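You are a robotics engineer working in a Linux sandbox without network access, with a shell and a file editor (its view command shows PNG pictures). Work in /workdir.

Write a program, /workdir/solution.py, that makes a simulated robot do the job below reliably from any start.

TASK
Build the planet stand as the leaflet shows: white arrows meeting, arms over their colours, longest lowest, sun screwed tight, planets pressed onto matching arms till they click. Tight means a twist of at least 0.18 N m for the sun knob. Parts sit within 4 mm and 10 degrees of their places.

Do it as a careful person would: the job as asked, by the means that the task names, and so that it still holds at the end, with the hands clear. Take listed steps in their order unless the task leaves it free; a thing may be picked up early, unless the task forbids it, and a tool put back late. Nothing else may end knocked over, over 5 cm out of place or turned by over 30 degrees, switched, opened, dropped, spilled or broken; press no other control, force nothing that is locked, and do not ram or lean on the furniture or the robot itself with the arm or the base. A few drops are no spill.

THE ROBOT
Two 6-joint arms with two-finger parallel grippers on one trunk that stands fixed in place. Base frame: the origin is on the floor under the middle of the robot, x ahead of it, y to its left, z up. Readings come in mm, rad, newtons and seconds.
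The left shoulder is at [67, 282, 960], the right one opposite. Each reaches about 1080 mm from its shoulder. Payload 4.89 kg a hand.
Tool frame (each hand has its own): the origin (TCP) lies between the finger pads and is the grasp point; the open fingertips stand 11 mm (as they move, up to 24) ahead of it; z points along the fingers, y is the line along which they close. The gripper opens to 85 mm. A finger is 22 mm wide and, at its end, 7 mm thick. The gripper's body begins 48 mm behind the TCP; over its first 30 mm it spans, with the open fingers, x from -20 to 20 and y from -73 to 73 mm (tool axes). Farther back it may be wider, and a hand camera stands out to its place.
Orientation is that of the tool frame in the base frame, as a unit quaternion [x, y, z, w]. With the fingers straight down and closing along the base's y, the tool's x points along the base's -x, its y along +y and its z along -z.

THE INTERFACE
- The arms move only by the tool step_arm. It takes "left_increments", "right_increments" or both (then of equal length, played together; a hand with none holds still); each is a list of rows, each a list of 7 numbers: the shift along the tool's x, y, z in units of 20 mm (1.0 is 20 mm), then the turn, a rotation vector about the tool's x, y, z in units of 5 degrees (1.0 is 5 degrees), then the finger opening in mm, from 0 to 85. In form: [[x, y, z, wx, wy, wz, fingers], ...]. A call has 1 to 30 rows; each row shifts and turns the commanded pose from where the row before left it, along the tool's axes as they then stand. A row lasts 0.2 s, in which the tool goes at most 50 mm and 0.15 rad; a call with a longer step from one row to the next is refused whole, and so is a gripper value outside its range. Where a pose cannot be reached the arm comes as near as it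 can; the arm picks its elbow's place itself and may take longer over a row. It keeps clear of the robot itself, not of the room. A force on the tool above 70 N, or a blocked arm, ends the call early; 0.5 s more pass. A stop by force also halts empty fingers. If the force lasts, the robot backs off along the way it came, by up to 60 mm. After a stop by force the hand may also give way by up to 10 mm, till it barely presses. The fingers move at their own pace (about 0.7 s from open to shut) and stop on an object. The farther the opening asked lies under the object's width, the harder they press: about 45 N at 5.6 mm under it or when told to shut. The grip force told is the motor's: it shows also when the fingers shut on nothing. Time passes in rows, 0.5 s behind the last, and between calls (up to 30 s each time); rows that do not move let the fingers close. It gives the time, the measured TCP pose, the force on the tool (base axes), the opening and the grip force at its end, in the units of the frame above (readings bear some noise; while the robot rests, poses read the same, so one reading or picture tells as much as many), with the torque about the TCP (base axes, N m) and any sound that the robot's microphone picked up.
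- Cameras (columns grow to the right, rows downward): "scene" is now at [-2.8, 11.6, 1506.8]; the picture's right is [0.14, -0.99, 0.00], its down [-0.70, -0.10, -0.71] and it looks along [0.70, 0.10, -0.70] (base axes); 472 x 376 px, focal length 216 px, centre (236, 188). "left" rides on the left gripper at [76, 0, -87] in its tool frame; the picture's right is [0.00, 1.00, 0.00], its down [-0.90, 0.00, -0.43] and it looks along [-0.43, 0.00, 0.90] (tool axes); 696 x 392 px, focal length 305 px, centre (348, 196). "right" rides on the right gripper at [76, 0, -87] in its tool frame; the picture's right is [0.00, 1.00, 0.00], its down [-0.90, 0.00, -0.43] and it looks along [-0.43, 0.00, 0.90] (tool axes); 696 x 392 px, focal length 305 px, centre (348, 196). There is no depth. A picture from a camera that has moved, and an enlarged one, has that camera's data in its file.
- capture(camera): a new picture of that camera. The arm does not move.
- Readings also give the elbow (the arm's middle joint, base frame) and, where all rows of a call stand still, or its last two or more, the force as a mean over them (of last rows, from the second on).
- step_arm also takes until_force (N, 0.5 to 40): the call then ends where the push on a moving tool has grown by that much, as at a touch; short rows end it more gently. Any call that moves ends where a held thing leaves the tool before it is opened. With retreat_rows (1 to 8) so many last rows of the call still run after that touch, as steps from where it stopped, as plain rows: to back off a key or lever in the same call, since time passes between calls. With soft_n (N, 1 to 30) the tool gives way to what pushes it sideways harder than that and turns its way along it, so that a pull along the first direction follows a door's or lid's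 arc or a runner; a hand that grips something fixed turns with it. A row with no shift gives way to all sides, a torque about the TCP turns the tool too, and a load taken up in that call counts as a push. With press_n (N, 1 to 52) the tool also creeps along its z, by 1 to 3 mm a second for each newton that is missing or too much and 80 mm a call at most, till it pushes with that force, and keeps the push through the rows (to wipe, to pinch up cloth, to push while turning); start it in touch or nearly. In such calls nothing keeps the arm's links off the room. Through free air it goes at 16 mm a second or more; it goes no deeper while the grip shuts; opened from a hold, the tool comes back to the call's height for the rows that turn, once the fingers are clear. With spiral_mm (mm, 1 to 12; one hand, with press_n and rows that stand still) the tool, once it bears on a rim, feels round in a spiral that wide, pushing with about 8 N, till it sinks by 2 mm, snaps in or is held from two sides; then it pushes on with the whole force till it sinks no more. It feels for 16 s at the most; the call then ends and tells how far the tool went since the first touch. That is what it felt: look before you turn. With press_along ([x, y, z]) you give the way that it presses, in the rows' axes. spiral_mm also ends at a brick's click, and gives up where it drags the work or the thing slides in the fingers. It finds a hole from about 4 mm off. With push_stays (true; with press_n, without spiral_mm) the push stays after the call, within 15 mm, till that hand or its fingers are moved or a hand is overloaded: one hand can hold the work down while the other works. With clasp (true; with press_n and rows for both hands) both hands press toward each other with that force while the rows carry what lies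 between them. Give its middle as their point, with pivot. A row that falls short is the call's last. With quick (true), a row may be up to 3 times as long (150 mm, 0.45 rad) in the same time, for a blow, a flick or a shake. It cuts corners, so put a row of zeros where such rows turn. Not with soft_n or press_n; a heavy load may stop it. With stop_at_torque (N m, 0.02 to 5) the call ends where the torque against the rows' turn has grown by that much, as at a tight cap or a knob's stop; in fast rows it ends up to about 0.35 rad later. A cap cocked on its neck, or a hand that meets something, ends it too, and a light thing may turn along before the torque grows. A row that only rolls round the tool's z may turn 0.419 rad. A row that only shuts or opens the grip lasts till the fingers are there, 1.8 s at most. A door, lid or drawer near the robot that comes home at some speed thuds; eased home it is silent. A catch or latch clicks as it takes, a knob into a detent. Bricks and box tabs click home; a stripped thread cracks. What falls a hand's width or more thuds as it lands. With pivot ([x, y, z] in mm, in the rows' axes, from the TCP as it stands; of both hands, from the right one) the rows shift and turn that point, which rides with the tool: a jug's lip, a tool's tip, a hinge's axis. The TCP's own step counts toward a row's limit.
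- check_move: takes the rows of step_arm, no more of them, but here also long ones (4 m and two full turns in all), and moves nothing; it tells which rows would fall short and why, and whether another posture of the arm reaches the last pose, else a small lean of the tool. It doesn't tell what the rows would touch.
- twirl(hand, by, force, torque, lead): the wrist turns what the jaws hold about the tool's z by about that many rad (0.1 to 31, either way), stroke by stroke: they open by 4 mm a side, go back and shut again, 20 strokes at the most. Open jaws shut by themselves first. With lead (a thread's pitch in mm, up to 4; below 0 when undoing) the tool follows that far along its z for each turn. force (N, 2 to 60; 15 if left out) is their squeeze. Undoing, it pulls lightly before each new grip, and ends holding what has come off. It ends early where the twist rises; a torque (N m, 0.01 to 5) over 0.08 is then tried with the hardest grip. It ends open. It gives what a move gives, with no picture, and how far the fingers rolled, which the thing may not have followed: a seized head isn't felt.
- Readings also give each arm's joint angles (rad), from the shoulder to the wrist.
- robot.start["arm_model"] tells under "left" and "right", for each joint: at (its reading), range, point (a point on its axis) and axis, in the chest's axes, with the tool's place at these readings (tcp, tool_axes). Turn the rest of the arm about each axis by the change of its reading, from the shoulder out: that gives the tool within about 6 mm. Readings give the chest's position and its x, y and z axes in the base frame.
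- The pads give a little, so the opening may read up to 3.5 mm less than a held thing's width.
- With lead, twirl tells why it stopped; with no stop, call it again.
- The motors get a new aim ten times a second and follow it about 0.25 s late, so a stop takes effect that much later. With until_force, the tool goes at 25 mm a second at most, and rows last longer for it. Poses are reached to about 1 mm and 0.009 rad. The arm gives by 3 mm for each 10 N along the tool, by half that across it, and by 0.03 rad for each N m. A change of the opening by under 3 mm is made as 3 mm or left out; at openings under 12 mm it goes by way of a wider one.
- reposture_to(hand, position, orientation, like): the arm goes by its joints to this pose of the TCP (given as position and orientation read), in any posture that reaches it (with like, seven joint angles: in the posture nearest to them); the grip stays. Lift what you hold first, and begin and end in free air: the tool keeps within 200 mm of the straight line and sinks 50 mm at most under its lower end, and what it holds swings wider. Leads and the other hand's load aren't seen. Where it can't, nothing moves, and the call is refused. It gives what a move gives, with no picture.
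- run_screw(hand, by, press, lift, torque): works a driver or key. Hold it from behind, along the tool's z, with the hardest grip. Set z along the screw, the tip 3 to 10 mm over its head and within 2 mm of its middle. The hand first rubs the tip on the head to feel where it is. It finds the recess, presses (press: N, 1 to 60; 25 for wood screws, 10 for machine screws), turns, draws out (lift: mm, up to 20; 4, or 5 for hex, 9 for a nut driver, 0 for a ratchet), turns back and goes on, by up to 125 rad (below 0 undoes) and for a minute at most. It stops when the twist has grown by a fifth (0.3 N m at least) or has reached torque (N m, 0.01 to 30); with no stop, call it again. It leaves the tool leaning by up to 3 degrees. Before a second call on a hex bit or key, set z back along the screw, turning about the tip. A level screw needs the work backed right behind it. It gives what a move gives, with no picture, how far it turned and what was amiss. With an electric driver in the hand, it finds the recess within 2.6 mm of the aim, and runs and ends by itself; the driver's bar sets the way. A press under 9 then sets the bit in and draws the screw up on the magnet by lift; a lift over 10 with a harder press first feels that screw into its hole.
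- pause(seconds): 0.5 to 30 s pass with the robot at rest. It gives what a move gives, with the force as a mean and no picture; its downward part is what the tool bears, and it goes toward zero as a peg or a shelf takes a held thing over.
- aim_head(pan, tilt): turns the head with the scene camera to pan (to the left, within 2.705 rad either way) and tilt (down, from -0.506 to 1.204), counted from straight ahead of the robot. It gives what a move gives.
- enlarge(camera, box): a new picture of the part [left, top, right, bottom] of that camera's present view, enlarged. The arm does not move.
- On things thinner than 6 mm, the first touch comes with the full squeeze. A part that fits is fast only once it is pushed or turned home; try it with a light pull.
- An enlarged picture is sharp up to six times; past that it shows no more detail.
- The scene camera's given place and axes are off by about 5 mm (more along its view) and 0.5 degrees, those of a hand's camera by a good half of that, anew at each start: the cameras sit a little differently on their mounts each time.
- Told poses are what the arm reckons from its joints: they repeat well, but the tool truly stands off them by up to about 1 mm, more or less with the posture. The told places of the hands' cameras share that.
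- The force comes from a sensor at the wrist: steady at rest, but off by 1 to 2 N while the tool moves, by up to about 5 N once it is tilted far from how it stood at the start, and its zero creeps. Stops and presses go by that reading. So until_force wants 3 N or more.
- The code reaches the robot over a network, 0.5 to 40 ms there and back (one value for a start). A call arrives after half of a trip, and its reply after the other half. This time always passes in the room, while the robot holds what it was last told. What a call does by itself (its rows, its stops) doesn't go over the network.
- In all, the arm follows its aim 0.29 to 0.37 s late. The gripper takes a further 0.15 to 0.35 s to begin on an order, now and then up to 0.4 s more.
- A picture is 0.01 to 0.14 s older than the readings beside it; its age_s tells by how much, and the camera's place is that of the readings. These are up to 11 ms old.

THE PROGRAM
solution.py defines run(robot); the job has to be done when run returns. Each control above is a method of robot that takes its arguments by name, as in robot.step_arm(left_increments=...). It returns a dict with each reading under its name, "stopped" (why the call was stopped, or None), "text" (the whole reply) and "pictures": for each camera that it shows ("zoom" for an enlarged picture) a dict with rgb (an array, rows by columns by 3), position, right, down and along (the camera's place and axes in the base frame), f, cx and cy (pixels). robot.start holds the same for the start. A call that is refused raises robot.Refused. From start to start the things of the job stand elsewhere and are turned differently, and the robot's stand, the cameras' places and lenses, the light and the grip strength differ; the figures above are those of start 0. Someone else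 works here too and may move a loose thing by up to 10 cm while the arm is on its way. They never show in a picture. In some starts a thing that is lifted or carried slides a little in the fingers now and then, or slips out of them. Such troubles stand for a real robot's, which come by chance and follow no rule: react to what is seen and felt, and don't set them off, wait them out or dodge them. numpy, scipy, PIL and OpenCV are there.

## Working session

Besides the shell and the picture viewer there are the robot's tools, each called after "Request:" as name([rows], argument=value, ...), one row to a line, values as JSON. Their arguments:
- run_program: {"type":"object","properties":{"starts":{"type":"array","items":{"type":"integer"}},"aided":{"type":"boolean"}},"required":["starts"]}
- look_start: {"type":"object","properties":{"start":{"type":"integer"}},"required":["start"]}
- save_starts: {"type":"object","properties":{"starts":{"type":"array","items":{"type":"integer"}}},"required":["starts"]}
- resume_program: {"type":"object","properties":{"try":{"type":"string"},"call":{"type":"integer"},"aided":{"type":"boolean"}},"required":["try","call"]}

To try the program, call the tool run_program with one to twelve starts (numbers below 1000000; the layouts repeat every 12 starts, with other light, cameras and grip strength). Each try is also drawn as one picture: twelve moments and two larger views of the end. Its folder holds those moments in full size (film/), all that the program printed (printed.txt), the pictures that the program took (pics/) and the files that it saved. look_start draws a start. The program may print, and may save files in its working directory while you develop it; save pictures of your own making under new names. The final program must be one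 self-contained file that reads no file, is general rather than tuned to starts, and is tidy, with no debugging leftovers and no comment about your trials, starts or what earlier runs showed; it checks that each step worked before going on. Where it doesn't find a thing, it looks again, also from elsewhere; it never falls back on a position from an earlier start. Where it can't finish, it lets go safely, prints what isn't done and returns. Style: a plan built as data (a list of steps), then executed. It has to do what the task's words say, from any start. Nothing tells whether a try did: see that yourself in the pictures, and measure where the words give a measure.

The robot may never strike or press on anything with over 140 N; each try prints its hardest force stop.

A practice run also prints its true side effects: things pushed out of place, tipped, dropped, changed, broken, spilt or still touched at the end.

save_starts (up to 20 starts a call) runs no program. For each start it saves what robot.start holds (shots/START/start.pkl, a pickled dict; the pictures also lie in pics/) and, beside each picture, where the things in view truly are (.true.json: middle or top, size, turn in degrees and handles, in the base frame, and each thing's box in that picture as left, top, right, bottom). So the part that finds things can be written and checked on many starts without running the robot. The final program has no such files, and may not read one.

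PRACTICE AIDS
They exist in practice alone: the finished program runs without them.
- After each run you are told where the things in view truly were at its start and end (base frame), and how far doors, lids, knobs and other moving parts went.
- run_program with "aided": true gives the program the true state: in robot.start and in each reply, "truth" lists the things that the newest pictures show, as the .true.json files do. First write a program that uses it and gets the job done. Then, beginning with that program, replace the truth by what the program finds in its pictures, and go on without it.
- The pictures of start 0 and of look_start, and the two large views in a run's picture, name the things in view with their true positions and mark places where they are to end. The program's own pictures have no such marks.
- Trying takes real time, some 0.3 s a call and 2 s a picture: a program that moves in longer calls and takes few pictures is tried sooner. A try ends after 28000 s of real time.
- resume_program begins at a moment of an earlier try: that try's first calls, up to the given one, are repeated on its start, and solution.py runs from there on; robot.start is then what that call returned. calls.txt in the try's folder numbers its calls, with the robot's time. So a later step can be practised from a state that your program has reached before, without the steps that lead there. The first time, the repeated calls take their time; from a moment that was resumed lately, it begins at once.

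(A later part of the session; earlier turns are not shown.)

Request:
run_program(starts=[36,37,38,39,40,41,42,43,44,45,46,47])

```text
start 36: the program ran to its end; ended at 1060 s after 679 calls; force stops 0; side effects: none; picture: runs/029_start36/film.png
truly, at the start (base frame, mm): zodiac dial middle [861.0, 295.0, 755.0], turned -8.0 degrees; blue planet arm middle [768.0, -118.0, 764.0], turned 91.0 degrees; brass spacer middle [699.0, -225.0, 754.0], turned 130.0 degrees; orange planet arm middle [882.0, -162.0, 764.0], turned -94.0 degrees; brass spacer middle [993.0, -338.0, 745.0], turned 138.0 degrees; red planet arm middle [661.0, 45.0, 764.0], turned 169.0 degrees; brass spacer middle [926.0, -294.0, 754.0], turned 18.0 degrees; green planet arm middle [690.0, 205.0, 764.0], turned 96.0 degrees; brass spacer middle [698.0, -90.0, 754.0], turned 161.0 degrees; grey planet arm middle [938.0, -114.0, 764.0], turned -75.0 degrees; brass spacer middle [773.0, -249.0, 754.0], turned 114.0 degrees; blue planet middle [681.0, 424.0, 765.0], turned -90.0 degrees; orange planet middle [893.0, 531.0, 757.0], turned 67.0 degrees; red planet middle [789.0, 491.0, 761.0], turned -78.0 degrees; green planet middle [862.0, 493.0, 762.0], turned 3.0 degrees; grey planet middle [893.0, 422.0, 760.0], turned -149.0 degrees
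truly, at the end (base frame, mm): zodiac dial middle [860.0, 84.0, 779.0], turned -90.0 degrees; blue planet arm middle [860.0, 141.0, 801.0], turned 89.0 degrees; orange planet arm middle [901.0, 59.0, 820.0], turned -31.0 degrees; red planet arm middle [824.0, 65.0, 840.0], turned -151.0 degrees; brass spacer middle [859.0, 84.0, 821.0], turned 1.0 degrees; green planet arm middle [888.0, 100.0, 860.0], turned 28.0 degrees; brass spacer middle [859.0, 83.0, 801.0], turned 40.0 degrees; grey planet arm middle [859.0, 60.0, 880.0], turned -92.0 degrees; blue planet middle [861.0, 206.0, 827.0], turned 153.0 degrees; red planet middle [782.0, 42.0, 864.0], turned 171.0 degrees; green planet middle [922.0, 118.0, 885.0], turned -73.0 degrees; sun knob middle [859.0, 84.0, 910.0], turned 61.0 degrees
[679 1060s] The stand is built.

start 37: the program ran to its end; ended at 1385 s after 857 calls; force stops 0; side effects: planet orange on the floor; picture: runs/029_start37/film.png
truly, at the start (base frame, mm): zodiac dial middle [890.0, 280.0, 755.0], turned -65.0 degrees; blue planet arm middle [887.0, -384.0, 764.0], turned -86.0 degrees; brass spacer middle [676.0, -380.0, 754.0], turned -108.0 degrees; orange planet arm middle [792.0, -367.0, 764.0], turned -52.0 degrees; brass spacer middle [880.0, -224.0, 754.0], turned -90.0 degrees; red planet arm middle [825.0, -196.0, 764.0], turned -90.0 degrees; brass spacer middle [729.0, -254.0, 754.0], turned -7.0 degrees; green planet arm middle [685.0, -143.0, 764.0], turned -142.0 degrees; brass spacer middle [935.0, -275.0, 754.0], turned 170.0 degrees; grey planet arm middle [917.0, -112.0, 764.0], turned 18.0 degrees; brass spacer middle [656.0, -266.0, 752.0], turned 69.0 degrees; blue planet middle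 [712.0, 176.0, 765.0], turned -17.0 degrees; orange planet middle [707.0, 314.0, 765.0], turned -170.0 degrees; red planet middle [683.0, 486.0, 752.0], turned 45.0 degrees; green planet middle [750.0, 490.0, 752.0], turned 91.0 degrees; grey planet middle [838.0, 417.0, 760.0], turned -76.0 degrees
truly, at the end (base frame, mm): zodiac dial middle [860.0, 34.0, 779.0], turned -90.0 degrees; blue planet arm middle [861.0, 91.0, 801.0], turned 89.0 degrees; red planet arm middle [825.0, 14.0, 840.0], turned -151.0 degrees; green planet arm middle [889.0, 50.0, 860.0], turned 29.0 degrees; grey planet arm middle [860.0, 10.0, 880.0], turned -91.0 degrees; blue planet middle [862.0, 156.0, 828.0], turned 172.0 degrees; orange planet middle [577.0, -100.0, 15.0], turned -172.0 degrees; green planet middle [923.0, 69.0, 885.0], turned 29.0 degrees; sun knob middle [860.0, 34.0, 910.0], turned 42.0 degrees
[151 203s] spacer: the spacer is no longer in the fingers
[621 1003s] orange planet: the orange planet is no longer in the fingers
[663 1074s] orange planet: the orange planet is not to be found
[705 1140s] orange planet: the orange planet is not to be found
[744 1204s] orange planet: the orange planet is not to be found
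[786 1270s] orange planet: the orange planet is not to be found
[826 1335s] orange planet: the orange planet is not to be found
[857 1385s] Not done: orange planet

start 38: the program ran to its end; ended at 1170 s after 730 calls; force stops 0; side effects: none; picture: runs/029_start38/film.png
truly, at the start (base frame, mm): zodiac dial middle [871.0, 211.0, 755.0], turned 171.0 degrees; blue planet arm middle [703.0, -44.0, 764.0], turned 64.0 degrees; brass spacer middle [722.0, -352.0, 754.0], turned -3.0 degrees; orange planet arm middle [882.0, -262.0, 764.0], turned -94.0 degrees; brass spacer middle [914.0, -401.0, 754.0], turned -135.0 degrees; red planet arm middle [793.0, -245.0, 764.0], turned 118.0 degrees; brass spacer middle [668.0, -371.0, 754.0], turned -173.0 degrees; green planet arm middle [672.0, -254.0, 764.0], turned -106.0 degrees; grey planet arm middle [944.0, -230.0, 764.0], turned -92.0 degrees; brass spacer middle [834.0, -345.0, 754.0], turned 155.0 degrees; blue planet middle [731.0, 427.0, 754.0], turned 111.0 degrees; red planet middle [730.0, 328.0, 761.0], turned 14.0 degrees; green planet middle [669.0, 294.0, 763.0], turned 106.0 degrees; grey planet middle [703.0, 151.0, 760.0], turned 151.0 degrees; sun knob middle [940.0, 400.0, 766.0], turned 114.0 degrees; planet stand board middle [820.0, -15.0, 747.0], turned -90.0 degrees
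truly, at the end (base frame, mm): zodiac dial middle [860.0, -16.0, 779.0], turned -90.0 degrees; blue planet arm middle [860.0, 42.0, 801.0], turned 90.0 degrees; red planet arm middle [825.0, -35.0, 840.0], turned -151.0 degrees; green planet arm middle [888.0, 0.0, 860.0], turned 29.0 degrees; blue planet middle [861.0, 106.0, 828.0], turned 113.0 degrees; green planet middle [923.0, 19.0, 885.0], turned 116.0 degrees; sun knob middle [860.0, -16.0, 910.0], turned 77.0 degrees
[177 248s] red arm: the red arm is no longer in the fingers
[255 349s] green arm: the green arm is no longer in the fingers
[680 1085s] blue planet: the blue planet is no longer in the fingers
[730 1170s] The stand is built.

start 39: the program ran to its end; ended at 843 s after 583 calls; force stops 0; side effects: none; picture: runs/029_start39/film.png
truly, at the start (base frame, mm): zodiac dial middle [911.0, 283.0, 755.0], turned 81.0 degrees; blue planet arm middle [693.0, -126.0, 764.0], turned -163.0 degrees; brass spacer middle [888.0, -357.0, 754.0], turned -113.0 degrees; orange planet arm middle [882.0, -212.0, 764.0], turned -94.0 degrees; brass spacer middle [801.0, -93.0, 754.0], turned -17.0 degrees; red planet arm middle [809.0, -242.0, 764.0], turned 89.0 degrees; brass spacer middle [718.0, -261.0, 754.0], turned -30.0 degrees; green planet arm middle [685.0, 78.0, 764.0], turned 128.0 degrees; brass spacer middle [673.0, -234.0, 754.0], turned 69.0 degrees; grey planet arm middle [932.0, -151.0, 764.0], turned -96.0 degrees; brass spacer middle [654.0, -37.0, 751.0], turned 27.0 degrees; blue planet middle [691.0, 437.0, 765.0], turned 36.0 degrees; orange planet middle [962.0, 441.0, 765.0], turned 25.0 degrees; red planet middle [775.0, 529.0, 752.0], turned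 -108.0 degrees; green planet middle [600.0, 408.0, 752.0], turned -21.0 degrees; grey planet middle [862.0, 426.0, 760.0], turned 77.0 degrees
truly, at the end (base frame, mm): zodiac dial middle [860.0, 34.0, 779.0], turned -91.0 degrees; blue planet arm middle [860.0, 92.0, 801.0], turned 90.0 degrees; brass spacer middle [860.0, 35.0, 861.0], turned -150.0 degrees; orange planet arm middle [902.0, 10.0, 821.0], turned -30.0 degrees; brass spacer middle [860.0, 35.0, 821.0], turned -2.0 degrees; red planet arm middle [825.0, 14.0, 841.0], turned -150.0 degrees; brass spacer middle [860.0, 34.0, 882.0], turned -47.0 degrees; green planet arm middle [888.0, 51.0, 861.0], turned 30.0 degrees; brass spacer middle [861.0, 35.0, 841.0], turned -67.0 degrees; grey planet arm middle [860.0, 9.0, 880.0], turned -90.0 degrees; brass spacer middle [860.0, 34.0, 801.0], turned -77.0 degrees; blue planet middle [694.0, 436.0, 765.0], turned -50.0 degrees; orange planet middle [962.0, 436.0, 766.0], turned -62.0 degrees; red planet middle [775.0, 529.0, 752.0], turned -108.0 degrees; green planet middle [600.0, 408.0, 752.0], turned -21.0 degrees; sun knob middle [860.0, 34.0, 917.0], turned -27.0 degrees
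[97 140s] spacer: the spacer is no longer in the fingers
[254 344s] spacer: the spacer is no longer in the fingers
[436 613s] sun: the sun is not between the fingers
[476 680s] sun: the sun is not between the fingers
[501 716s] sun: the sun is not between the fingers
[526 756s] sun: the sun is not between the fingers
[553 793s] sun: the sun is not between the fingers
[579 833s] sun: the sun is not between the fingers
[583 843s] Not done: sun, grey planet, green planet, red planet, orange planet, blue planet

start 40: the program ran to its end; ended at 1187 s after 739 calls; force stops 0; side effects: none; picture: runs/029_start40/film.png
truly, at the start (base frame, mm): zodiac dial middle [890.0, 330.0, 755.0], turned -65.0 degrees; blue planet arm middle [689.0, -156.0, 764.0], turned 45.0 degrees; brass spacer middle [946.0, -178.0, 754.0], turned -38.0 degrees; orange planet arm middle [882.0, -162.0, 764.0], turned -94.0 degrees; brass spacer middle [859.0, -268.0, 754.0], turned 58.0 degrees; red planet arm middle [825.0, -146.0, 764.0], turned -90.0 degrees; brass spacer middle [787.0, -297.0, 754.0], turned -93.0 degrees; green planet arm middle [693.0, 115.0, 764.0], turned -72.0 degrees; brass spacer middle [780.0, -87.0, 754.0], turned -90.0 degrees; grey planet arm middle [717.0, -11.0, 764.0], turned 94.0 degrees; blue planet middle [692.0, 497.0, 765.0], turned 76.0 degrees; orange planet middle [924.0, 476.0, 766.0], turned -85.0 degrees; red planet middle [635.0, 285.0, 752.0], turned -173.0 degrees; green planet middle [631.0, 444.0, 753.0], turned -145.0 degrees; grey planet middle [883.0, 470.0, 764.0], turned -90.0 degrees; sun knob middle [669.0, 349.0, 768.0], turned 77.0 degrees
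truly, at the end (base frame, mm): zodiac dial middle [861.0, 84.0, 779.0], turned -90.0 degrees; blue planet arm middle [861.0, 141.0, 801.0], turned 90.0 degrees; orange planet arm middle [902.0, 59.0, 820.0], turned -31.0 degrees; brass spacer middle [861.0, 83.0, 801.0], turned 27.0 degrees; red planet arm middle [826.0, 64.0, 840.0], turned -151.0 degrees; green planet arm middle [889.0, 99.0, 860.0], turned 29.0 degrees; grey planet arm middle [860.0, 59.0, 880.0], turned -91.0 degrees; brass spacer middle [861.0, 84.0, 840.0], turned -57.0 degrees; blue planet middle [862.0, 205.0, 828.0], turned 147.0 degrees; red planet middle [784.0, 41.0, 864.0], turned -121.0 degrees; green planet middle [924.0, 118.0, 885.0], turned -122.0 degrees; sun knob middle [861.0, 84.0, 910.0], turned 64.0 degrees
[116 148s] spacer: the spacer is no longer in the fingers
[739 1187s] The stand is built.

start 41: the program ran to its end; ended at 1301 s after 796 calls; force stops 0; side effects: none; picture: runs/029_start41/film.png
truly, at the start (base frame, mm): zodiac dial middle [851.0, 271.0, 755.0], turned -172.0 degrees; blue planet arm middle [766.0, -169.0, 764.0], turned 95.0 degrees; brass spacer middle [863.0, -109.0, 754.0], turned -150.0 degrees; orange planet arm middle [690.0, -203.0, 764.0], turned 62.0 degrees; brass spacer middle [935.0, -275.0, 754.0], turned 81.0 degrees; red planet arm middle [825.0, -196.0, 764.0], turned -90.0 degrees; brass spacer middle [984.0, -340.0, 752.0], turned -101.0 degrees; green planet arm middle [640.0, -325.0, 761.0], turned -157.0 degrees; brass spacer middle [721.0, -292.0, 754.0], turned -104.0 degrees; grey planet arm middle [812.0, -304.0, 764.0], turned 170.0 degrees; brass spacer middle [649.0, -92.0, 750.0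], turned -92.0 degrees; blue planet middle [796.0, 401.0, 765.0], turned 179.0 degrees; orange planet middle [846.0, 507.0, 757.0], turned 94.0 degrees; red planet middle [673.0, 299.0, 761.0], turned 7.0 degrees; green planet middle [719.0, 367.0, 763.0], turned 175.0 degrees; grey planet middle [1030.0, 473.0, 751.0], turned -49.0 degrees
truly, at the end (base frame, mm): zodiac dial middle [859.0, 34.0, 779.0], turned -91.0 degrees; blue planet arm middle [860.0, 91.0, 801.0], turned 89.0 degrees; red planet arm middle [824.0, 14.0, 840.0], turned -151.0 degrees; green planet arm middle [888.0, 49.0, 860.0], turned 28.0 degrees; grey planet arm middle [858.0, 9.0, 880.0], turned -92.0 degrees; blue planet middle [860.0, 155.0, 828.0], turned 134.0 degrees; orange planet middle [948.0, -20.0, 849.0], turned 104.0 degrees; red planet middle [782.0, -8.0, 864.0], turned 159.0 degrees; green planet middle [922.0, 68.0, 885.0], turned 117.0 degrees; sun knob middle [859.0, 34.0, 910.0], turned 57.0 degrees
[657 1050s] red planet: the red planet has not clicked
[796 1301s] The stand is built.

start 42: the program ran to its end; ended at 1163 s after 697 calls; force stops 0; side effects: none; picture: runs/029_start42/film.png
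truly, at the start (base frame, mm): zodiac dial middle [886.0, 298.0, 755.0], turned 4.0 degrees; blue planet arm middle [767.0, -167.0, 764.0], turned 99.0 degrees; brass spacer middle [726.0, -48.0, 754.0], turned 40.0 degrees; orange planet arm middle [854.0, -94.0, 764.0], turned -53.0 degrees; brass spacer middle [902.0, -208.0, 754.0], turned -50.0 degrees; red planet arm middle [656.0, 39.0, 764.0], turned -171.0 degrees; brass spacer middle [874.0, -271.0, 754.0], turned -107.0 degrees; green planet arm middle [804.0, -322.0, 764.0], turned -59.0 degrees; brass spacer middle [646.0, -34.0, 745.0], turned 12.0 degrees; grey planet arm middle [944.0, -130.0, 764.0], turned -92.0 degrees; brass spacer middle [703.0, -156.0, 754.0], turned -96.0 degrees; blue planet middle [665.0, 415.0, 765.0], turned 43.0 degrees; red planet middle [685.0, 209.0, 761.0], turned 104.0 degrees; green planet middle [790.0, 522.0, 752.0], turned 107.0 degrees; grey planet middle [711.0, 300.0, 760.0], turned 169.0 degrees; sun knob middle [727.0, 483.0, 768.0], turned 177.0 degrees
truly, at the end (base frame, mm): zodiac dial middle [860.0, 84.0, 779.0], turned -90.0 degrees; blue planet arm middle [860.0, 141.0, 801.0], turned 90.0 degrees; brass spacer middle [860.0, 84.0, 820.0], turned 25.0 degrees; orange planet arm middle [902.0, 59.0, 820.0], turned -31.0 degrees; red planet arm middle [825.0, 64.0, 840.0], turned -151.0 degrees; green planet arm middle [888.0, 100.0, 860.0], turned 29.0 degrees; brass spacer middle [861.0, 84.0, 840.0], turned -108.0 degrees; brass spacer middle [860.0, 83.0, 801.0], turned 115.0 degrees; blue planet middle [860.0, 206.0, 828.0], turned -168.0 degrees; red planet middle [784.0, 41.0, 864.0], turned 169.0 degrees; green planet middle [923.0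, 119.0, 885.0], turned 29.0 degrees; sun knob middle [860.0, 84.0, 910.0], turned 61.0 degrees
[255 362s] spacer: the spacer is no longer in the fingers
[697 1163s] The stand is built.

start 43: the program ran to its end; ended at 1217 s after 741 calls; force stops 0; side effects: none; picture: runs/029_start43/film.png
truly, at the start (base frame, mm): zodiac dial middle [890.0, 380.0, 755.0], turned -65.0 degrees; blue planet arm middle [685.0, -181.0, 764.0], turned -161.0 degrees; brass spacer middle [778.0, -63.0, 754.0], turned 15.0 degrees; orange planet arm middle [882.0, -112.0, 764.0], turned -94.0 degrees; brass spacer middle [850.0, -10.0, 754.0], turned 140.0 degrees; red planet arm middle [825.0, -96.0, 764.0], turned -90.0 degrees; brass spacer middle [714.0, -261.0, 754.0], turned -134.0 degrees; green planet arm middle [688.0, -43.0, 764.0], turned -94.0 degrees; brass spacer middle [659.0, -295.0, 750.0], turned -50.0 degrees; grey planet arm middle [944.0, -80.0, 764.0], turned -92.0 degrees; brass spacer middle [812.0, -247.0, 754.0], turned -144.0 degrees; blue planet middle [681.0, 211.0, 765.0], turned -44.0 degrees; orange planet middle [735.0, 274.0, 765.0], turned 98.0 degrees; red planet middle [644.0, 289.0, 752.0], turned -140.0 degrees; green planet middle [749.0, 454.0, 763.0], turned -99.0 degrees; grey planet middle [872.0, 543.0, 760.0], turned 56.0 degrees
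truly, at the end (base frame, mm): zodiac dial middle [860.0, 134.0, 779.0], turned -90.0 degrees; blue planet arm middle [860.0, 191.0, 801.0], turned 90.0 degrees; orange planet arm middle [901.0, 109.0, 820.0], turned -31.0 degrees; brass spacer middle [860.0, 134.0, 840.0], turned 126.0 degrees; red planet arm middle [825.0, 114.0, 840.0], turned -151.0 degrees; green planet arm middle [888.0, 149.0, 860.0], turned 29.0 degrees; brass spacer middle [859.0, 134.0, 821.0], turned 96.0 degrees; brass spacer middle [860.0, 133.0, 801.0], turned -116.0 degrees; blue planet middle [860.0, 255.0, 828.0], turned 167.0 degrees; red planet middle [783.0, 91.0, 864.0], turned -177.0 degrees; green planet middle [923.0, 168.0, 885.0], turned -22.0 degrees; sun knob middle [860.0, 134.0, 910.0], turned 63.0 degrees
[217 301s] spacer: the spacer is no longer in the fingers
[243 343s] spacer: the spacer is no longer in the fingers
[533 850s] grey planet: the grey planet has moved
[573 923s] green planet: the green planet has moved
[638 1017s] red planet: the red arm is not where it should be
[741 1217s] The stand is built.

start 44: the program ran to its end; ended at 1800 s after 1123 calls; force stops 0; side effects: none; picture: runs/029_start44/film.png
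truly, at the start (base frame, mm): zodiac dial middle [959.0, 362.0, 755.0], turned 81.0 degrees; blue planet arm middle [944.0, -315.0, 761.0], turned -113.0 degrees; brass spacer middle [988.0, -99.0, 754.0], turned 169.0 degrees; orange planet arm middle [932.0, -112.0, 764.0], turned -94.0 degrees; brass spacer middle [910.0, -203.0, 754.0], turned -115.0 degrees; red planet arm middle [806.0, -161.0, 764.0], turned -99.0 degrees; brass spacer middle [744.0, -199.0, 754.0], turned -106.0 degrees; green planet arm middle [727.0, -41.0, 764.0], turned -153.0 degrees; brass spacer middle [699.0, -207.0, 750.0], turned 163.0 degrees; grey planet arm middle [705.0, 133.0, 764.0], turned 156.0 degrees; blue planet middle [842.0, 575.0, 754.0], turned 107.0 degrees; orange planet middle [827.0, 450.0, 766.0], turned 125.0 degrees; red planet middle [663.0, 332.0, 752.0], turned -20.0 degrees; green planet middle [752.0, 328.0, 763.0], turned -103.0 degrees; grey planet middle [955.0, 525.0, 760.0], turned 35.0 degrees; sun knob middle [806.0, 279.0, 768.0], turned -86.0 degrees
truly, at the end (base frame, mm): zodiac dial middle [911.0, 134.0, 779.0], turned -90.0 degrees; blue planet arm middle [911.0, 191.0, 801.0], turned 89.0 degrees; red planet arm middle [876.0, 114.0, 840.0], turned -151.0 degrees; brass spacer middle [911.0, 133.0, 801.0], turned -135.0 degrees; blue planet middle [912.0, 256.0, 828.0], turned -160.0 degrees; orange planet middle [738.0, 344.0, 765.0], turned -72.0 degrees; red planet middle [834.0, 91.0, 864.0], turned 172.0 degrees; sun knob middle [911.0, 134.0, 910.0], turned 49.0 degrees
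[315 470s] spacer: the spacer has moved
[686 1117s] orange planet: no grasp takes the orange planet to its place
[767 1244s] orange planet: no grasp takes the orange planet to its place
[848 1373s] orange planet: no grasp takes the orange planet to its place
[929 1501s] orange planet: no grasp takes the orange planet to its place
[1011 1629s] orange planet: no grasp takes the orange planet to its place
[1092 1751s] orange planet: no grasp takes the orange planet to its place
[1123 1800s] Not done: orange planet

start 45: the program ran to its end; ended at 1279 s after 792 calls; force stops 0; side effects: none; picture: runs/029_start45/film.png
truly, at the start (base frame, mm): zodiac dial middle [865.0, 216.0, 755.0], turned -175.0 degrees; blue planet arm middle [768.0, -271.0, 764.0], turned -87.0 degrees; brass spacer middle [861.0, -399.0, 754.0], turned -21.0 degrees; orange planet arm middle [882.0, -262.0, 764.0], turned -94.0 degrees; brass spacer middle [717.0, -110.0, 754.0], turned -49.0 degrees; red planet arm middle [825.0, -246.0, 764.0], turned -90.0 degrees; brass spacer middle [661.0, -263.0, 754.0], turned 42.0 degrees; green planet arm middle [684.0, 34.0, 764.0], turned 118.0 degrees; brass spacer middle [686.0, -198.0, 754.0], turned 166.0 degrees; grey planet arm middle [945.0, -416.0, 764.0], turned 101.0 degrees; brass spacer middle [727.0, -394.0, 754.0], turned -176.0 degrees; blue planet middle [741.0, 323.0, 765.0], turned -176.0 degrees; orange planet middle [842.0, 370.0, 765.0], turned 105.0 degrees; red planet middle [722.0, 131.0, 761.0], turned 91.0 degrees; green planet middle [997.0, 394.0, 752.0], turned 51.0 degrees; grey planet middle [708.0, 193.0, 760.0], turned 73.0 degrees
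truly, at the end (base frame, mm): zodiac dial middle [861.0, -16.0, 779.0], turned -90.0 degrees; blue planet arm middle [860.0, 41.0, 801.0], turned 90.0 degrees; red planet arm middle [825.0, -36.0, 840.0], turned -151.0 degrees; green planet arm middle [889.0, 0.0, 860.0], turned 29.0 degrees; grey planet arm middle [860.0, -40.0, 880.0], turned -91.0 degrees; blue planet middle [861.0, 106.0, 828.0], turned 167.0 degrees; green planet middle [923.0, 19.0, 885.0], turned 60.0 degrees; sun knob middle [860.0, -16.0, 910.0], turned 130.0 degrees
[59 82s] blue arm: the blue arm has moved
[141 199s] orange arm: the orange arm is no longer in the fingers
[170 238s] orange arm: the orange arm is no longer in the fingers
[378 513s] grey arm: the post is not where it should be
[792 1279s] The stand is built.

start 46: the program ran to its end; ended at 1229 s after 756 calls; force stops 0; side effects: none; picture: runs/029_start46/film.png
truly, at the start (base frame, mm): zodiac dial middle [928.0, 218.0, 755.0], turned -113.0 degrees; blue planet arm middle [818.0, -271.0, 764.0], turned -87.0 degrees; brass spacer middle [776.0, -139.0, 754.0], turned 150.0 degrees; orange planet arm middle [932.0, -262.0, 764.0], turned -94.0 degrees; brass spacer middle [934.0, -375.0, 754.0], turned -159.0 degrees; red planet arm middle [826.0, -432.0, 764.0], turned -129.0 degrees; brass spacer middle [997.0, -416.0, 754.0], turned -99.0 degrees; green planet arm middle [693.0, -271.0, 761.0], turned -142.0 degrees; brass spacer middle [914.0, -428.0, 754.0], turned 178.0 degrees; grey planet arm middle [747.0, -73.0, 764.0], turned -36.0 degrees; brass spacer middle [705.0, -387.0, 752.0], turned -165.0 degrees; blue planet middle [962.0, 421.0, 755.0], turned 139.0 degrees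; red planet middle [737.0, 225.0, 761.0], turned -91.0 degrees; grey planet middle [788.0, 261.0, 760.0], turned -128.0 degrees; sun knob middle [758.0, 74.0, 768.0], turned -112.0 degrees; planet stand board middle [870.0, -15.0, 747.0], turned -90.0 degrees
truly, at the end (base frame, mm): zodiac dial middle [910.0, -16.0, 779.0], turned -90.0 degrees; blue planet arm middle [910.0, 41.0, 801.0], turned 90.0 degrees; red planet arm middle [875.0, -36.0, 840.0], turned -150.0 degrees; green planet arm middle [938.0, 0.0, 860.0], turned 29.0 degrees; grey planet arm middle [910.0, -40.0, 880.0], turned -91.0 degrees; blue planet middle [910.0, 106.0, 828.0], turned 120.0 degrees; green planet middle [972.0, 20.0, 885.0], turned 104.0 degrees; sun knob middle [910.0, -16.0, 910.0], turned 58.0 degrees
[611 972s] red planet: the red arm is not where it should be
[756 1229s] The stand is built.

start 47: the program ran to its end; ended at 1156 s after 692 calls; force stops 0; side effects: none; picture: runs/029_start47/film.png
truly, at the start (base frame, mm): zodiac dial middle [876.0, 399.0, 755.0], turned -8.0 degrees; blue planet arm middle [683.0, 112.0, 764.0], turned 136.0 degrees; brass spacer middle [896.0, -228.0, 754.0], turned -80.0 degrees; orange planet arm middle [882.0, -112.0, 764.0], turned -94.0 degrees; red planet arm middle [784.0, -211.0, 764.0], turned 10.0 degrees; brass spacer middle [662.0, -179.0, 754.0], turned 98.0 degrees; green planet arm middle [894.0, -1.0, 764.0], turned 5.0 degrees; brass spacer middle [761.0, -74.0, 754.0], turned 0.0 degrees; grey planet arm middle [695.0, -79.0, 764.0], turned 145.0 degrees; brass spacer middle [668.0, -291.0, 751.0], turned -177.0 degrees; blue planet middle [733.0, 285.0, 765.0], turned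 -31.0 degrees; orange planet middle [832.0, 579.0, 755.0], turned 126.0 degrees; red planet middle [748.0, 511.0, 761.0], turned -49.0 degrees; green planet middle [927.0, 642.0, 753.0], turned -82.0 degrees; grey planet middle [883.0, 520.0, 764.0], turned -90.0 degrees; sun knob middle [639.0, 416.0, 760.0], turned -139.0 degrees
truly, at the end (base frame, mm): zodiac dial middle [860.0, 135.0, 779.0], turned -91.0 degrees; blue planet arm middle [861.0, 192.0, 801.0], turned 90.0 degrees; brass spacer middle [861.0, 135.0, 840.0], turned -20.0 degrees; orange planet arm middle [902.0, 110.0, 821.0], turned -31.0 degrees; red planet arm middle [825.0, 115.0, 840.0], turned -151.0 degrees; brass spacer middle [860.0, 135.0, 821.0], turned 142.0 degrees; green planet arm middle [889.0, 150.0, 860.0], turned 29.0 degrees; grey planet arm middle [860.0, 110.0, 880.0], turned -91.0 degrees; brass spacer middle [860.0, 134.0, 801.0], turned -71.0 degrees; blue planet middle [861.0, 256.0, 828.0], turned -160.0 degrees; red planet middle [784.0, 92.0, 864.0], turned 151.0 degrees; green planet middle [923.0, 169.0, 885.0], turned 107.0 degrees; sun knob middle [860.0, 134.0, 910.0], turned -6.0 degrees
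[122 171s] orange arm: the orange arm is no longer in the fingers
[692 1156s] The stand is built.
```

```bash
cd /workdir; grep -n -B12 "the sun is not between" runs/029_start39/log.txt | head -50 | cut -c1-200; echo; for s in 37 38 39 40 42 43 45 47; do echo "-- $s"; grep -B5 "no longer in" runs/029_start$s/log.txt | grep -v "check_grip\|^##\|^--" | cut -c1-170; done
```

```text
475-425 588s l go_round<catch_thread<screw_on n=8  851.9 36.7 928.3 F 1.8 -6.2 -1.9 T 0.06 -0.18 0.16 w 39.6 21.6  
476-426 589s l shift<is_fast n=4  852.0 36.7 928.4 F 1.5 -4.8 -11.7 T 0.04 -0.07 0.13 w 39.6 21.6  
477-427 590s l shift<is_fast n=1  852.0 36.7 928.3 F -1.1 -4.8 -5.3 T 0.09 -0.03 0.17 w 39.6 21.7  
478-428 592s l rest<grip<let_go<screw_on n=1  852.0 36.6 928.3 F 0.5 -1.0 -0.6 T 0.06 -0.11 0.2 w 50.0 0.1  
479-429 593s l shift<let_go n=2  851.9 38.7 971.5 F 0.4 -0.5 -1.3 T 0.0 -0.18 0.15 w 50.0 0.1  
480-430 599s l travel<close_in<screw_on n=22  862.5 39.7 972.8 F 0.3 -0.2 0.9 T 0.12 0.0 -0.03 w 50.0 0.2  
481-   fit162 close_in sun q=0.93 at [860.14  32.84 921.8 ] d [-0.38 -1.52 -1.36] rot [-0.66  0.24 -0.  ] tilt 0.7 yaw -0.0
482-432 600s l settle<close_in n=2  861.6 38.8 944.5 F 0.2 0.4 1.1 T 0.07 -0.02 0.0 w 50.0 0.0  
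483-433 601s l settle<close_in n=1  861.8 37.9 945.4 F 0.5 0.3 0.9 T 0.07 0.02 -0.03 w 50.0 0.0  
484-434 603s l close_in<screw_on n=4 {'until_force': 5} 860.8 37.8 931.7 F 0.1 0.4 1.1 T 0.08 -0.03 0.01 w 50.0 0.0  
485-435 608s l go_round<stroke<stroke n=21  857.6 28.5 931.7 F -0.9 -0.5 -0.3 T 0.07 -0.13 0.03 w 50.0 0.0  
486-436 613s l rest<grip<stroke<stroke n=1  856.8 29.7 932.0 F -4.9 2.4 1.7 T 0.17 -0.07 0.09 w 38.8 4.8  
487:## [436] sun: the sun is not between the fingers
--
520-   stroke 30 sq 4 twist 0.01
521-467 661s l go_round<stroke<stroke n=21  856.0 28.7 932.3 F -0.8 0.1 -0.6 T 0.02 -0.13 0.01 w 50.0 0.0  
522-468 662s l settle<stroke n=1  856.9 29.9 931.2 F -0.9 -0.3 -0.2 T 0.05 -0.12 0.04 w 50.0 0.0  
523-469 664s l rest<grip<stroke<stroke n=1  856.7 30.0 931.4 F -0.9 -0.3 -0.1 T 0.03 -0.08 0.05 w 38.8 20.6  
524-470 669s l go_round<stroke<stroke n=21  861.4 39.6 930.8 F 3.0 4.2 0.7 T 0.05 0.03 0.04 w 38.8 21.5  
525-471 670s l rest<feel<twist<stroke n=3  861.4 39.6 930.8 F 3.3 4.1 0.8 T 0.06 0.05 0.03 w 38.8 21.1  
526-472 672s l rest<grip<stroke<stroke n=1  861.5 39.6 930.8 F 0.0 1.0 0.9 T -0.01 -0.04 0.01 w 50.4 0.1  
527-473 673s l rest<feel<twist<stroke n=3  861.5 39.6 930.8 F 0.0 1.3 1.1 T -0.04 -0.03 0.02 w 50.4 0.0  
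528-   stroke 160 sq 6 twist -0.00
529-474 678s l go_round<stroke<stroke n=21  855.8 28.0 932.7 F -1.2 -0.3 -0.2 T 0.05 -0.16 0.01 w 50.4 0.1  
530-475 679s l settle<stroke n=1  856.8 29.6 930.5 F -0.8 -0.3 0.1 T 0.04 -0.11 0.04 w 50.4 0.2  
531-476 680s l rest<grip<stroke<stroke n=1  856.6 29.9 930.5 F -2.9 1.0 0.0 T 0.09 -0.17 0.01 w 38.8 4.1  
532:## [476] sun: the sun is not between the fingers
--
548-490 697s l close_in<take_hold n=4 {'until_force': 5} 852.4 36.5 928.9 F 0.3 0.3 -0.7 T -0.04 -0.06 0.04 w 50.4 0.0  
549-491 699s l rest<grip<take_hold<take_perched n=1  852.3 36.5 929.0 F -0.1 0.0 -0.5 T -0.02 -0.08 0.06 w 38.8 21.7  
550-492 700s l shift<is_fast n=4  852.4 36.4 929.1 F -2.6 0.7 -17.0 T 0.04 0.03 0.06 w 38.8 22.3  
551-493 701s l shift<is_fast n=1  852.4 36.4 929.1 F -2.4 0.7 -10.5 T 0.04 0.08 0.07 w 38.8 22.0  
552-494 703s l rest<grip<let_go<screw_on n=1  852.5 36.5 929.2 F 0.3 -0.1 -0.4 T 0.01 -0.06 0.09 w 50.4 0.1  
553-495 704s l shift<let_go n=3  851.9 36.6 972.0 F 0.7 0.1 -1.3 T -0.03 -0.12 0.06 w 50.4 0.1  
554-496 710s l travel<close_in<screw_on n=21  861.3 39.1 971.2 F 0.0 0.9 1.3 T 0.01 -0.04 0.02 w 50.4 0.1  
555-   fit176 close_in sun q=0.94 at [859.86  33.23 921.91] d [-0.52 -1.01  0.13] rot [-0.67  0.27 -0.  ] tilt 0.7 yaw -0.0
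556-498 712s l settle<close_in n=2  862.0 39.1 945.3 F 0.3 1.3 0.8 T -0.06 0.0 0.01 w 50.4 0.1  
557-499 713s l close_in<screw_on n=4 {'until_force': 5} 861.3 38.0 931.3 F 0.1 1.2 1.0 T -0.03 -0.02 0.01 w 50.4 0.1  
558-500 714s l go_round<stroke<stroke n=4  858.8 38.0 931.8 F 0.2 0.9 0.3 T -0.05 0.03 -0.02 w 50.4 0.1  
559-501 716s l rest<grip<stroke<stroke n=1  859.0 37.9 932.1 F 2.0 1.1 0.7 T -0.04 0.03 -0.03 w 38.8 4.2  
560:## [501] sun: the sun is not between the fingers
--
576-515 733s l close_in<take_hold n=4 {'until_force': 5} 852.4 38.7 930.2 F 0.5 0.3 -0.4 T -0.03 -0.03 0.02 w 50.4 0.1  
577-516 734s l rest<grip<take_hold<take_perched n=1  852.6 38.5 930.5 F 0.6 0.6 -0.6 T -0.06 -0.06 0.0 w 39.6 21.6  
578-517 736s l shift<is_fast n=4  852.7 38.5 930.6 F -1.8 1.3 -15.3 T 0.04 0.05 0.0 w 39.6 21.9  
579-518 737s l shift<is_fast n=1  852.7 38.5 930.5 F -2.0 1.4 -8.6 T 0.03 0.09 0.01 w 39.6 21.9  
580-519 739s l rest<grip<let_go<screw_on n=1  852.7 38.5 930.7 F 0.5 0.0 -0.6 T -0.02 -0.06 0.06 w 50.0 0.1  
581-520 740s l shift<let_go n=3  852.6 38.6 972.2 F 0.4 0.1 -1.1 T -0.06 -0.12 0.05 w 50.0 0.0  
582-521 746s l travel<close_in<screw_on n=19  861.7 39.1 972.2 F 0.0 0.3 1.0 T 0.08 -0.03 0.01 w 50.0 0.1  
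583-   fit183 close_in sun q=0.95 at [859.92  33.16 921.27] d [-0.45 -0.93 -1.25] rot [-0.68  0.25  0.  ] tilt 0.7 yaw -0.0

-- 37
   fit56 close_in spacer q=0.95 at [ 934.41 -275.8   753.16] d [ 0.43  0.4  -0.06] rot [-0.  0.  0.] tilt 0.0 yaw -0.0
148 199s r settle<close_in n=2  929.0 -273.4 788.8 F 0.4 0.0 -2.1 T -0.07 -0.05 -0.04 w 34.7 0.0  
149 200s r close_in<take_hold n=4 {'until_force': 5} 930.0 -272.7 774.8 F 0.0 0.2 -1.6 T -0.08 -0.05 -0.03 w 34.7 0.0  
150 202s r rest<grip<take_hold<pick_up n=1  930.1 -272.6 774.8 F 0.2 0.3 -1.3 T -0.07 -0.01 -0.04 w 0.0 30.8  
617 997s r rest<grip<take_hold<pick_up n=1  684.8 -1.9 773.6 F -2.0 1.3 2.9 T -0.15 0.15 -0.04 w 32.9 38.7  
618 998s r shift<pick_up n=5  685.0 -1.3 812.7 F -0.5 1.2 -0.9 T -0.13 -0.06 -0.13 w 32.9 38.5  
   fit179 check_hold orange planet q=0.82 at [690.42   5.87 802.17] d [-0.6   0.43  0.22] rot [-0.86  0.71 -1.03] tilt 88.8 yaw -40.3
620 1001s r travel<line_up n=30  674.9 -19.5 952.9 F -0.2 0.9 0.4 T -0.15 0.02 -0.1 w 0.0 20.8 stopped in row 6 (right hand): the held thing left the tool {'heard': 'thud
-- 38
   fit56 check_hold red arm q=0.79 at [ 812.76 -281.98  793.02] d [ 0.31 -0.42  0.  ] rot [-0.21 -0.04  0.34] tilt 0.3 yaw 118.5
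   fit57 check_hold red arm q=0.79 at [ 812.79 -282.04  792.99] d [ 0.34 -0.47 -0.02] rot [-0.29 -0.02  0.34] tilt 0.4 yaw 118.5
   fit58 check_hold red arm q=0.79 at [ 812.82 -282.07  792.97] d [ 0.37 -0.51 -0.05] rot [-0.28 -0.02  0.35] tilt 0.4 yaw 118.5
176 247s r travel<line_up n=21  760.4 -251.4 893.8 F -0.5 0.2 0.6 T 0.05 -0.05 0.03 w 0.0 28.8 stopped in row 4 (right hand): the held thing left the tool 
251 344s r settle<close_in n=2  681.9 -219.9 788.6 F -2.0 -0.4 1.0 T 0.14 -0.29 0.12 w 38.1 0.1  
252 345s r close_in<take_hold n=4 {'until_force': 5} 682.6 -220.2 775.1 F -0.9 -0.2 1.1 T 0.11 -0.15 0.06 w 38.1 0.1  
253 346s r rest<grip<take_hold<pick_up n=1  682.5 -219.9 775.3 F -2.1 0.4 2.5 T 0.21 -0.24 0.09 w 27.5 36.2  
254 348s r shift<pick_up n=5  682.1 -220.0 815.2 F -1.7 -0.1 0.7 T 0.09 -0.25 0.07 w 0.0 28.2 stopped in row 5 (right hand): the held thing left the tool 
676 1078s l rest<grip<take_hold<pick_up n=1  730.1 422.2 770.3 F 0.1 0.5 1.2 T -0.14 0.04 -0.01 w 30.7 36.2  
677 1080s l shift<pick_up n=4  730.6 422.5 810.2 F 0.6 0.2 -0.4 T -0.06 0.09 0.02 w 30.7 36.2  
   fit191 check_hold blue planet q=0.82 at [730.69 424.32 795.06] d [-0.13 -0.45 -0.41] rot [0.31 0.22 0.8 ] tilt 70.3 yaw -6.5
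679 1084s l travel<line_up n=19  800.0 217.6 857.1 F 0.5 2.0 1.2 T -0.26 0.1 -0.16 w 0.0 28.4 stopped in row 14 (left hand): the held thing left the tool 
-- 39
93 134s r settle<close_in n=2  879.6 -357.9 789.2 F -0.6 -0.5 -0.6 T 0.05 -0.07 0.09 w 35.6 0.1  
94 135s r close_in<take_hold n=4 {'until_force': 5} 879.6 -358.4 774.7 F -0.4 -0.7 -0.4 T 0.07 -0.04 0.1 w 35.6 0.1  
95 137s r rest<grip<take_hold<pick_up n=1  879.6 -358.4 774.8 F -0.9 -0.9 -0.7 T 0.1 -0.14 0.12 w 24.8 21.3  
96 138s r shift<pick_up n=5  879.4 -358.4 814.4 F -0.5 0.2 -1.8 T -0.03 -0.16 0.02 w 0.0 17.9 stopped in row 5 (right hand): the held thing left the tool 
250 338s r settle<close_in n=2  722.2 -263.0 789.7 F 1.2 0.3 1.0 T -0.08 0.07 0.05 w 35.6 0.1  
251 340s r close_in<take_hold n=4 {'until_force': 5} 722.2 -264.0 775.5 F 0.9 0.3 1.5 T -0.1 0.01 0.04 w 35.6 0.1  
252 341s r rest<grip<take_hold<pick_up n=1  722.2 -264.0 775.5 F 0.9 -0.4 1.2 T -0.02 0.02 0.01 w 24.8 21.5  
253 343s r shift<pick_up n=5  722.4 -264.1 815.9 F 1.5 0.2 0.3 T -0.04 0.14 0.02 w 0.0 17.9 stopped in row 5 (right hand): the held thing left the tool 
-- 40
112 143s r rest<grip<take_hold<pick_up n=1  940.7 -183.8 775.0 F 2.6 0.7 1.8 T -0.17 0.31 0.0 w 24.9 35.0  
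113 145s r shift<pick_up n=5  940.1 -184.1 814.3 F 2.6 1.0 -0.7 T -0.1 0.34 0.01 w 24.9 36.0  
   fit51 check_hold spacer q=0.92 at [ 947.32 -181.1   792.54] d [ 0.81 -0.86  0.19] rot [-0.23 -0.05  0.  ] tilt 0.2 yaw 0.0
115 147s r travel<line_up n=11  904.9 -69.8 885.4 F 2.2 1.4 0.1 T -0.17 0.34 0.04 w 0.0 29.5 stopped in row 5 (right hand): the held thing left the tool 
-- 42
251 356s r rest<grip<take_hold<pick_up n=1  867.1 -272.3 774.8 F -0.8 0.8 1.6 T -0.16 -0.12 -0.14 w 24.8 43.1  
252 358s r shift<pick_up n=5  867.0 -272.1 814.8 F -1.1 1.0 -0.8 T -0.13 -0.14 -0.14 w 24.8 42.7  
   fit79 check_hold spacer q=0.89 at [ 872.66 -270.63  792.61] d [ 0.07  0.48 -0.27] rot [-0.14 -0.19  0.  ] tilt 0.2 yaw -0.0
254 361s r travel<line_up n=13  839.5 -43.8 906.7 F -0.9 0.5 -0.8 T -0.01 -0.11 -0.09 w 0.0 33.0 stopped in row 9 (right hand): the held thing left the tool {'heard': 'th
-- 43
213 295s r rest<grip<take_hold<pick_up n=1  719.9 -259.8 775.8 F -1.6 -0.6 1.2 T 0.11 -0.27 0.01 w 24.8 44.3  
214 297s r shift<pick_up n=5  720.5 -260.0 815.2 F -1.9 -0.7 0.7 T 0.09 -0.28 0.04 w 24.8 43.9  
   fit76 check_hold spacer q=0.92 at [ 715.06 -262.61  792.83] d [ 0.3  -0.37 -0.56] rot [ 0.19 -0.47  0.  ] tilt 0.2 yaw 0.0
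216 300s r travel<line_up n=27  754.7 -129.5 863.8 F -0.3 0.2 0.5 T -0.03 -0.05 0.04 w 0.0 35.0 stopped in row 10 (right hand): the held thing left the tool 
239 337s r settle<close_in n=1  773.8 -64.9 789.7 F 2.4 0.1 -1.7 T 0.03 0.16 0.06 w 35.2 0.0  
240 339s r close_in<take_hold n=4 {'until_force': 5} 773.2 -63.8 775.6 F 2.2 0.2 -0.9 T 0.02 0.18 0.07 w 35.2 0.0  
241 340s r rest<grip<take_hold<pick_up n=1  773.2 -63.8 775.9 F 2.6 -0.1 -0.7 T 0.05 0.18 0.07 w 24.8 44.0  
242 342s r shift<pick_up n=5  772.8 -64.6 816.5 F 2.4 0.9 -1.5 T -0.07 0.16 -0.03 w 0.0 32.4 stopped in row 5 (right hand): the held thing left the tool 
-- 45
   fit55 check_hold orange arm q=0.82 at [ 884.88 -213.47  793.68] d [ 0.39 -0.13  0.23] rot [-0.15 -0.02  0.09] tilt 0.2 yaw -93.8
   fit56 check_hold orange arm q=0.81 at [ 884.93 -213.48  793.89] d [ 0.44 -0.14  0.44] rot [-0.1  -0.66  0.11] tilt 0.7 yaw -93.8
   fit57 check_hold orange arm q=0.82 at [ 884.74 -213.48  793.92] d [ 0.25 -0.14  0.47] rot [0.03 2.5  0.03] tilt 2.5 yaw -93.9
140 198s r travel<line_up n=11  868.6 -112.2 892.7 F 1.9 0.4 -1.3 T -0.18 0.12 -0.11 w 0.0 25.3 stopped in row 6 (right hand): the held thing left the tool {'heard': 'thu
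166 233s r settle<close_in n=2  875.7 -149.0 789.4 F 1.2 1.0 -1.0 T -0.24 0.08 -0.09 w 38.5 0.1  
167 234s r close_in<take_hold n=4 {'until_force': 5} 875.7 -148.4 774.8 F 1.1 1.4 -1.0 T -0.3 0.05 -0.11 w 38.5 0.0  
168 236s r rest<grip<take_hold<pick_up n=1  875.7 -148.3 775.1 F 0.8 1.8 -0.6 T -0.3 0.05 -0.09 w 28.1 32.6  
169 237s r shift<pick_up n=4  875.8 -148.3 815.0 F 1.3 1.0 -0.8 T -0.22 0.1 -0.1 w 0.0 24.5 stopped in row 4 (right hand): the held thing left the tool 
-- 47
118 166s l settle<close_in n=2  885.2 -55.4 789.4 F -1.3 -0.5 1.1 T 0.14 -0.19 0.11 w 38.4 0.0  
119 167s l close_in<take_hold n=4 {'until_force': 5} 885.1 -55.3 774.6 F -1.1 -0.4 1.0 T 0.13 -0.16 0.1 w 38.4 0.1  
120 169s l rest<grip<take_hold<pick_up n=1  885.2 -55.3 775.0 F -0.2 -1.3 1.4 T 0.17 -0.15 0.05 w 27.5 28.8  
121 170s l shift<pick_up n=4  885.1 -55.2 814.2 F -1.2 -0.3 0.3 T 0.04 -0.2 0.07 w 0.0 21.5 stopped in row 4 (left hand): the held thing left the tool 
```

```bash
cd /workdir && for s in 36 37 38 39 40 41 42 43 44 45 46 47; do echo "-- $s: $(grep -A1 'rest<grip<stroke' runs/029_start$s/log.txt | grep 'go_round' | awk '{printf "%s/%s ", $(NF-1), $NF}')"; grep "   stroke" runs/029_start$s/log.txt | awk '{printf "%s:%s ", $2, $6}'; echo; done
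```

```text
-- 36: 39.1/17.5 38.8/17.6 39.5/17.7 39.1/18.0 38.4/17.3 39.5/18.0 38.8/17.0 38.8/17.0 39.5/18.1 38.8/16.3 39.1/17.6 39.5/17.2 38.4/16.9 38.8/17.8 38.8/16.8 39.5/30.4 38.8/28.4 38.4/27.3 38.4/30.8 
170:0.02 170:0.08 170:0.00 170:0.01 170:0.02 170:-0.08 170:0.01 170:-0.05 170:-0.10 170:0.05 170:0.00 170:-0.03 170:0.18 30:0.22 14:0.16 22:0.27 30:0.19 14:0.25 22:0.37 
-- 37: 39.7/18.4 39.1/17.5 38.4/17.0 39.7/17.1 39.1/16.8 38.4/16.9 39.7/18.0 39.1/18.6 38.4/18.4 39.7/18.5 39.1/17.2 38.4/18.2 39.7/16.9 39.7/18.4 38.8/17.5 38.8/16.6 39.7/30.5 
160:0.04 160:0.02 160:0.03 160:0.01 160:0.02 160:0.02 160:0.04 160:-0.03 160:-0.07 160:0.03 160:0.01 160:0.04 160:-0.07 160:0.24 30:0.22 14:0.29 22:0.27 
-- 38: 38.4/16.8 39.0/17.4 39.7/17.3 38.4/17.4 39.0/17.3 39.7/20.6 38.4/17.0 39.0/20.5 39.7/17.3 38.4/20.9 39.0/17.2 39.7/17.2 38.4/16.6 39.0/17.3 39.7/20.4 38.7/17.5 39.7/19.8 39.0/18.7 
140:-0.03 140:-0.04 140:0.04 140:0.02 140:-0.02 140:-0.01 140:0.08 140:0.01 140:0.02 140:-0.00 140:0.08 140:0.00 140:0.08 140:-0.03 140:0.02 140:0.16 30:0.28 14:0.46 
-- 39: 39.6/6.0 38.8/21.5 
30:0.01 160:-0.00 
-- 40: 39.1/17.7 38.4/16.9 39.1/20.8 39.5/20.7 38.4/16.7 39.1/16.9 39.5/20.8 38.4/16.6 39.1/16.8 39.5/21.1 38.4/20.6 39.1/17.6 38.4/19.8 38.8/18.2 38.8/19.0 39.1/20.5 38.4/30.3 38.4/32.4 
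170:0.03 170:0.03 170:0.06 170:-0.00 170:0.01 170:0.01 170:-0.00 170:-0.01 170:0.08 170:0.04 170:0.03 170:0.01 170:0.13 30:0.22 14:0.20 22:0.19 30:0.73 14:0.75 
-- 41: 38.4/17.8 39.1/17.8 39.5/18.6 38.4/17.8 39.1/18.0 39.1/18.8 38.4/18.2 39.1/17.5 39.1/17.4 38.4/17.7 39.5/18.2 39.1/18.4 38.4/17.9 38.8/16.4 39.5/17.5 38.8/19.5 38.8/25.9 38.8/28.6 38.8/25.8 38.8/28.1 38.8/28.8 38.8/29.1 38.8/28.6 38.8/28.5 
160:0.03 160:0.01 160:0.04 160:0.02 160:0.06 160:0.04 160:0.03 160:0.01 160:-0.04 160:0.04 160:0.07 160:-0.01 160:0.04 160:0.23 30:0.16 14:0.20 22:0.18 30:0.24 14:0.25 22:0.23 30:0.23 14:0.25 22:0.18 30:0.20 
-- 42: 38.7/20.9 38.7/20.9 39.6/17.1 38.7/20.8 38.7/21.2 39.6/20.6 38.7/20.2 38.7/20.2 39.6/16.5 39.3/20.1 38.7/20.3 39.6/16.2 38.4/18.5 38.4/20.3 38.4/20.4 39.3/33.4 38.4/39.8 38.4/38.7 
170:0.05 170:0.05 170:-0.00 170:0.04 170:0.05 170:0.04 170:-0.01 170:0.01 170:0.04 170:0.00 170:0.04 170:-0.06 170:0.15 30:0.20 14:0.20 22:0.24 30:0.53 14:0.69 
-- 43: 39.6/16.6 39.6/17.4 39.6/21.3 39.6/16.7 39.6/20.7 39.6/20.8 39.6/20.9 39.6/17.2 39.6/17.2 39.6/17.1 39.6/21.3 39.6/21.5 39.6/21.6 39.6/21.6 39.6/21.1 38.9/23.9 
180:0.00 180:0.02 180:0.00 180:0.02 180:0.02 180:0.02 180:0.01 180:0.02 180:0.03 180:0.01 180:0.09 180:0.04 180:0.15 30:0.21 14:0.31 22:0.29 
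-- 44: 38.4/16.6 38.4/17.5 38.4/17.6 38.4/18.0 38.4/17.8 38.4/17.9 38.4/17.3 38.4/17.5 38.4/17.3 38.4/17.8 38.4/17.4 38.4/17.7 38.4/18.3 38.4/17.6 38.9/18.9 39.7/20.3 39.3/21.1 39.3/25.8 
150:0.05 150:0.02 150:0.02 150:0.04 150:0.03 150:0.02 150:0.03 150:-0.00 150:0.05 150:0.04 150:0.02 150:0.02 150:0.02 150:0.04 150:0.18 30:0.13 14:0.41 22:0.50 
-- 45: 39.3/16.9 38.5/17.1 39.5/17.1 39.3/18.0 38.5/17.2 39.3/17.8 39.5/17.6 38.5/17.4 39.3/19.4 39.5/17.8 38.5/19.3 39.3/17.2 39.5/17.5 38.5/17.6 39.3/18.0 38.5/17.3 38.7/17.6 38.7/19.4 38.5/17.5 38.5/32.3 38.5/29.0 
140:0.06 140:0.05 140:0.06 140:0.03 140:0.09 140:0.08 140:0.05 140:0.02 140:0.04 140:0.04 140:0.01 140:0.02 140:0.05 140:0.02 140:0.03 140:0.18 30:0.22 14:0.18 22:0.24 30:0.42 14:0.44 
-- 46: 38.9/17.8 38.9/18.3 38.9/17.4 38.9/18.1 38.9/18.8 38.4/18.0 39.6/19.1 39.6/23.8 39.6/17.6 39.6/17.8 39.6/17.8 39.1/17.7 39.1/18.5 39.1/17.6 39.1/17.9 38.9/17.6 38.9/18.7 38.4/17.2 38.4/18.4 38.4/17.8 38.9/18.3 38.9/17.3 39.6/24.0 39.1/24.2 
120:0.06 120:0.04 120:0.08 120:0.06 120:0.13 30:0.08 14:0.02 120:0.01 120:-0.03 120:0.07 120:-0.02 120:0.09 120:-0.09 120:-0.04 120:0.02 120:-0.03 120:0.03 120:-0.00 120:0.11 120:0.12 30:0.26 14:0.16 22:0.35 30:0.60 
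-- 47: 39.1/18.6 39.1/18.7 39.1/18.4 39.1/17.9 39.1/18.8 39.1/18.3 39.1/17.8 38.8/18.4 38.4/17.0 38.4/18.0 38.4/17.9 38.4/18.4 39.1/16.8 39.1/15.0 39.1/15.7 39.1/16.3 39.1/23.5 39.1/28.1 39.1/29.0 39.1/28.4 39.1/28.8 39.1/28.5 39.1/28.3 
180:0.00 180:0.02 180:0.03 180:0.03 180:0.10 180:0.02 180:0.02 180:-0.01 180:0.06 180:0.02 180:0.08 180:0.10 180:0.07 30:0.05 14:0.14 22:0.12 30:0.17 14:0.21 22:0.30 30:0.26 14:0.26 22:0.26 30:0.24 
```

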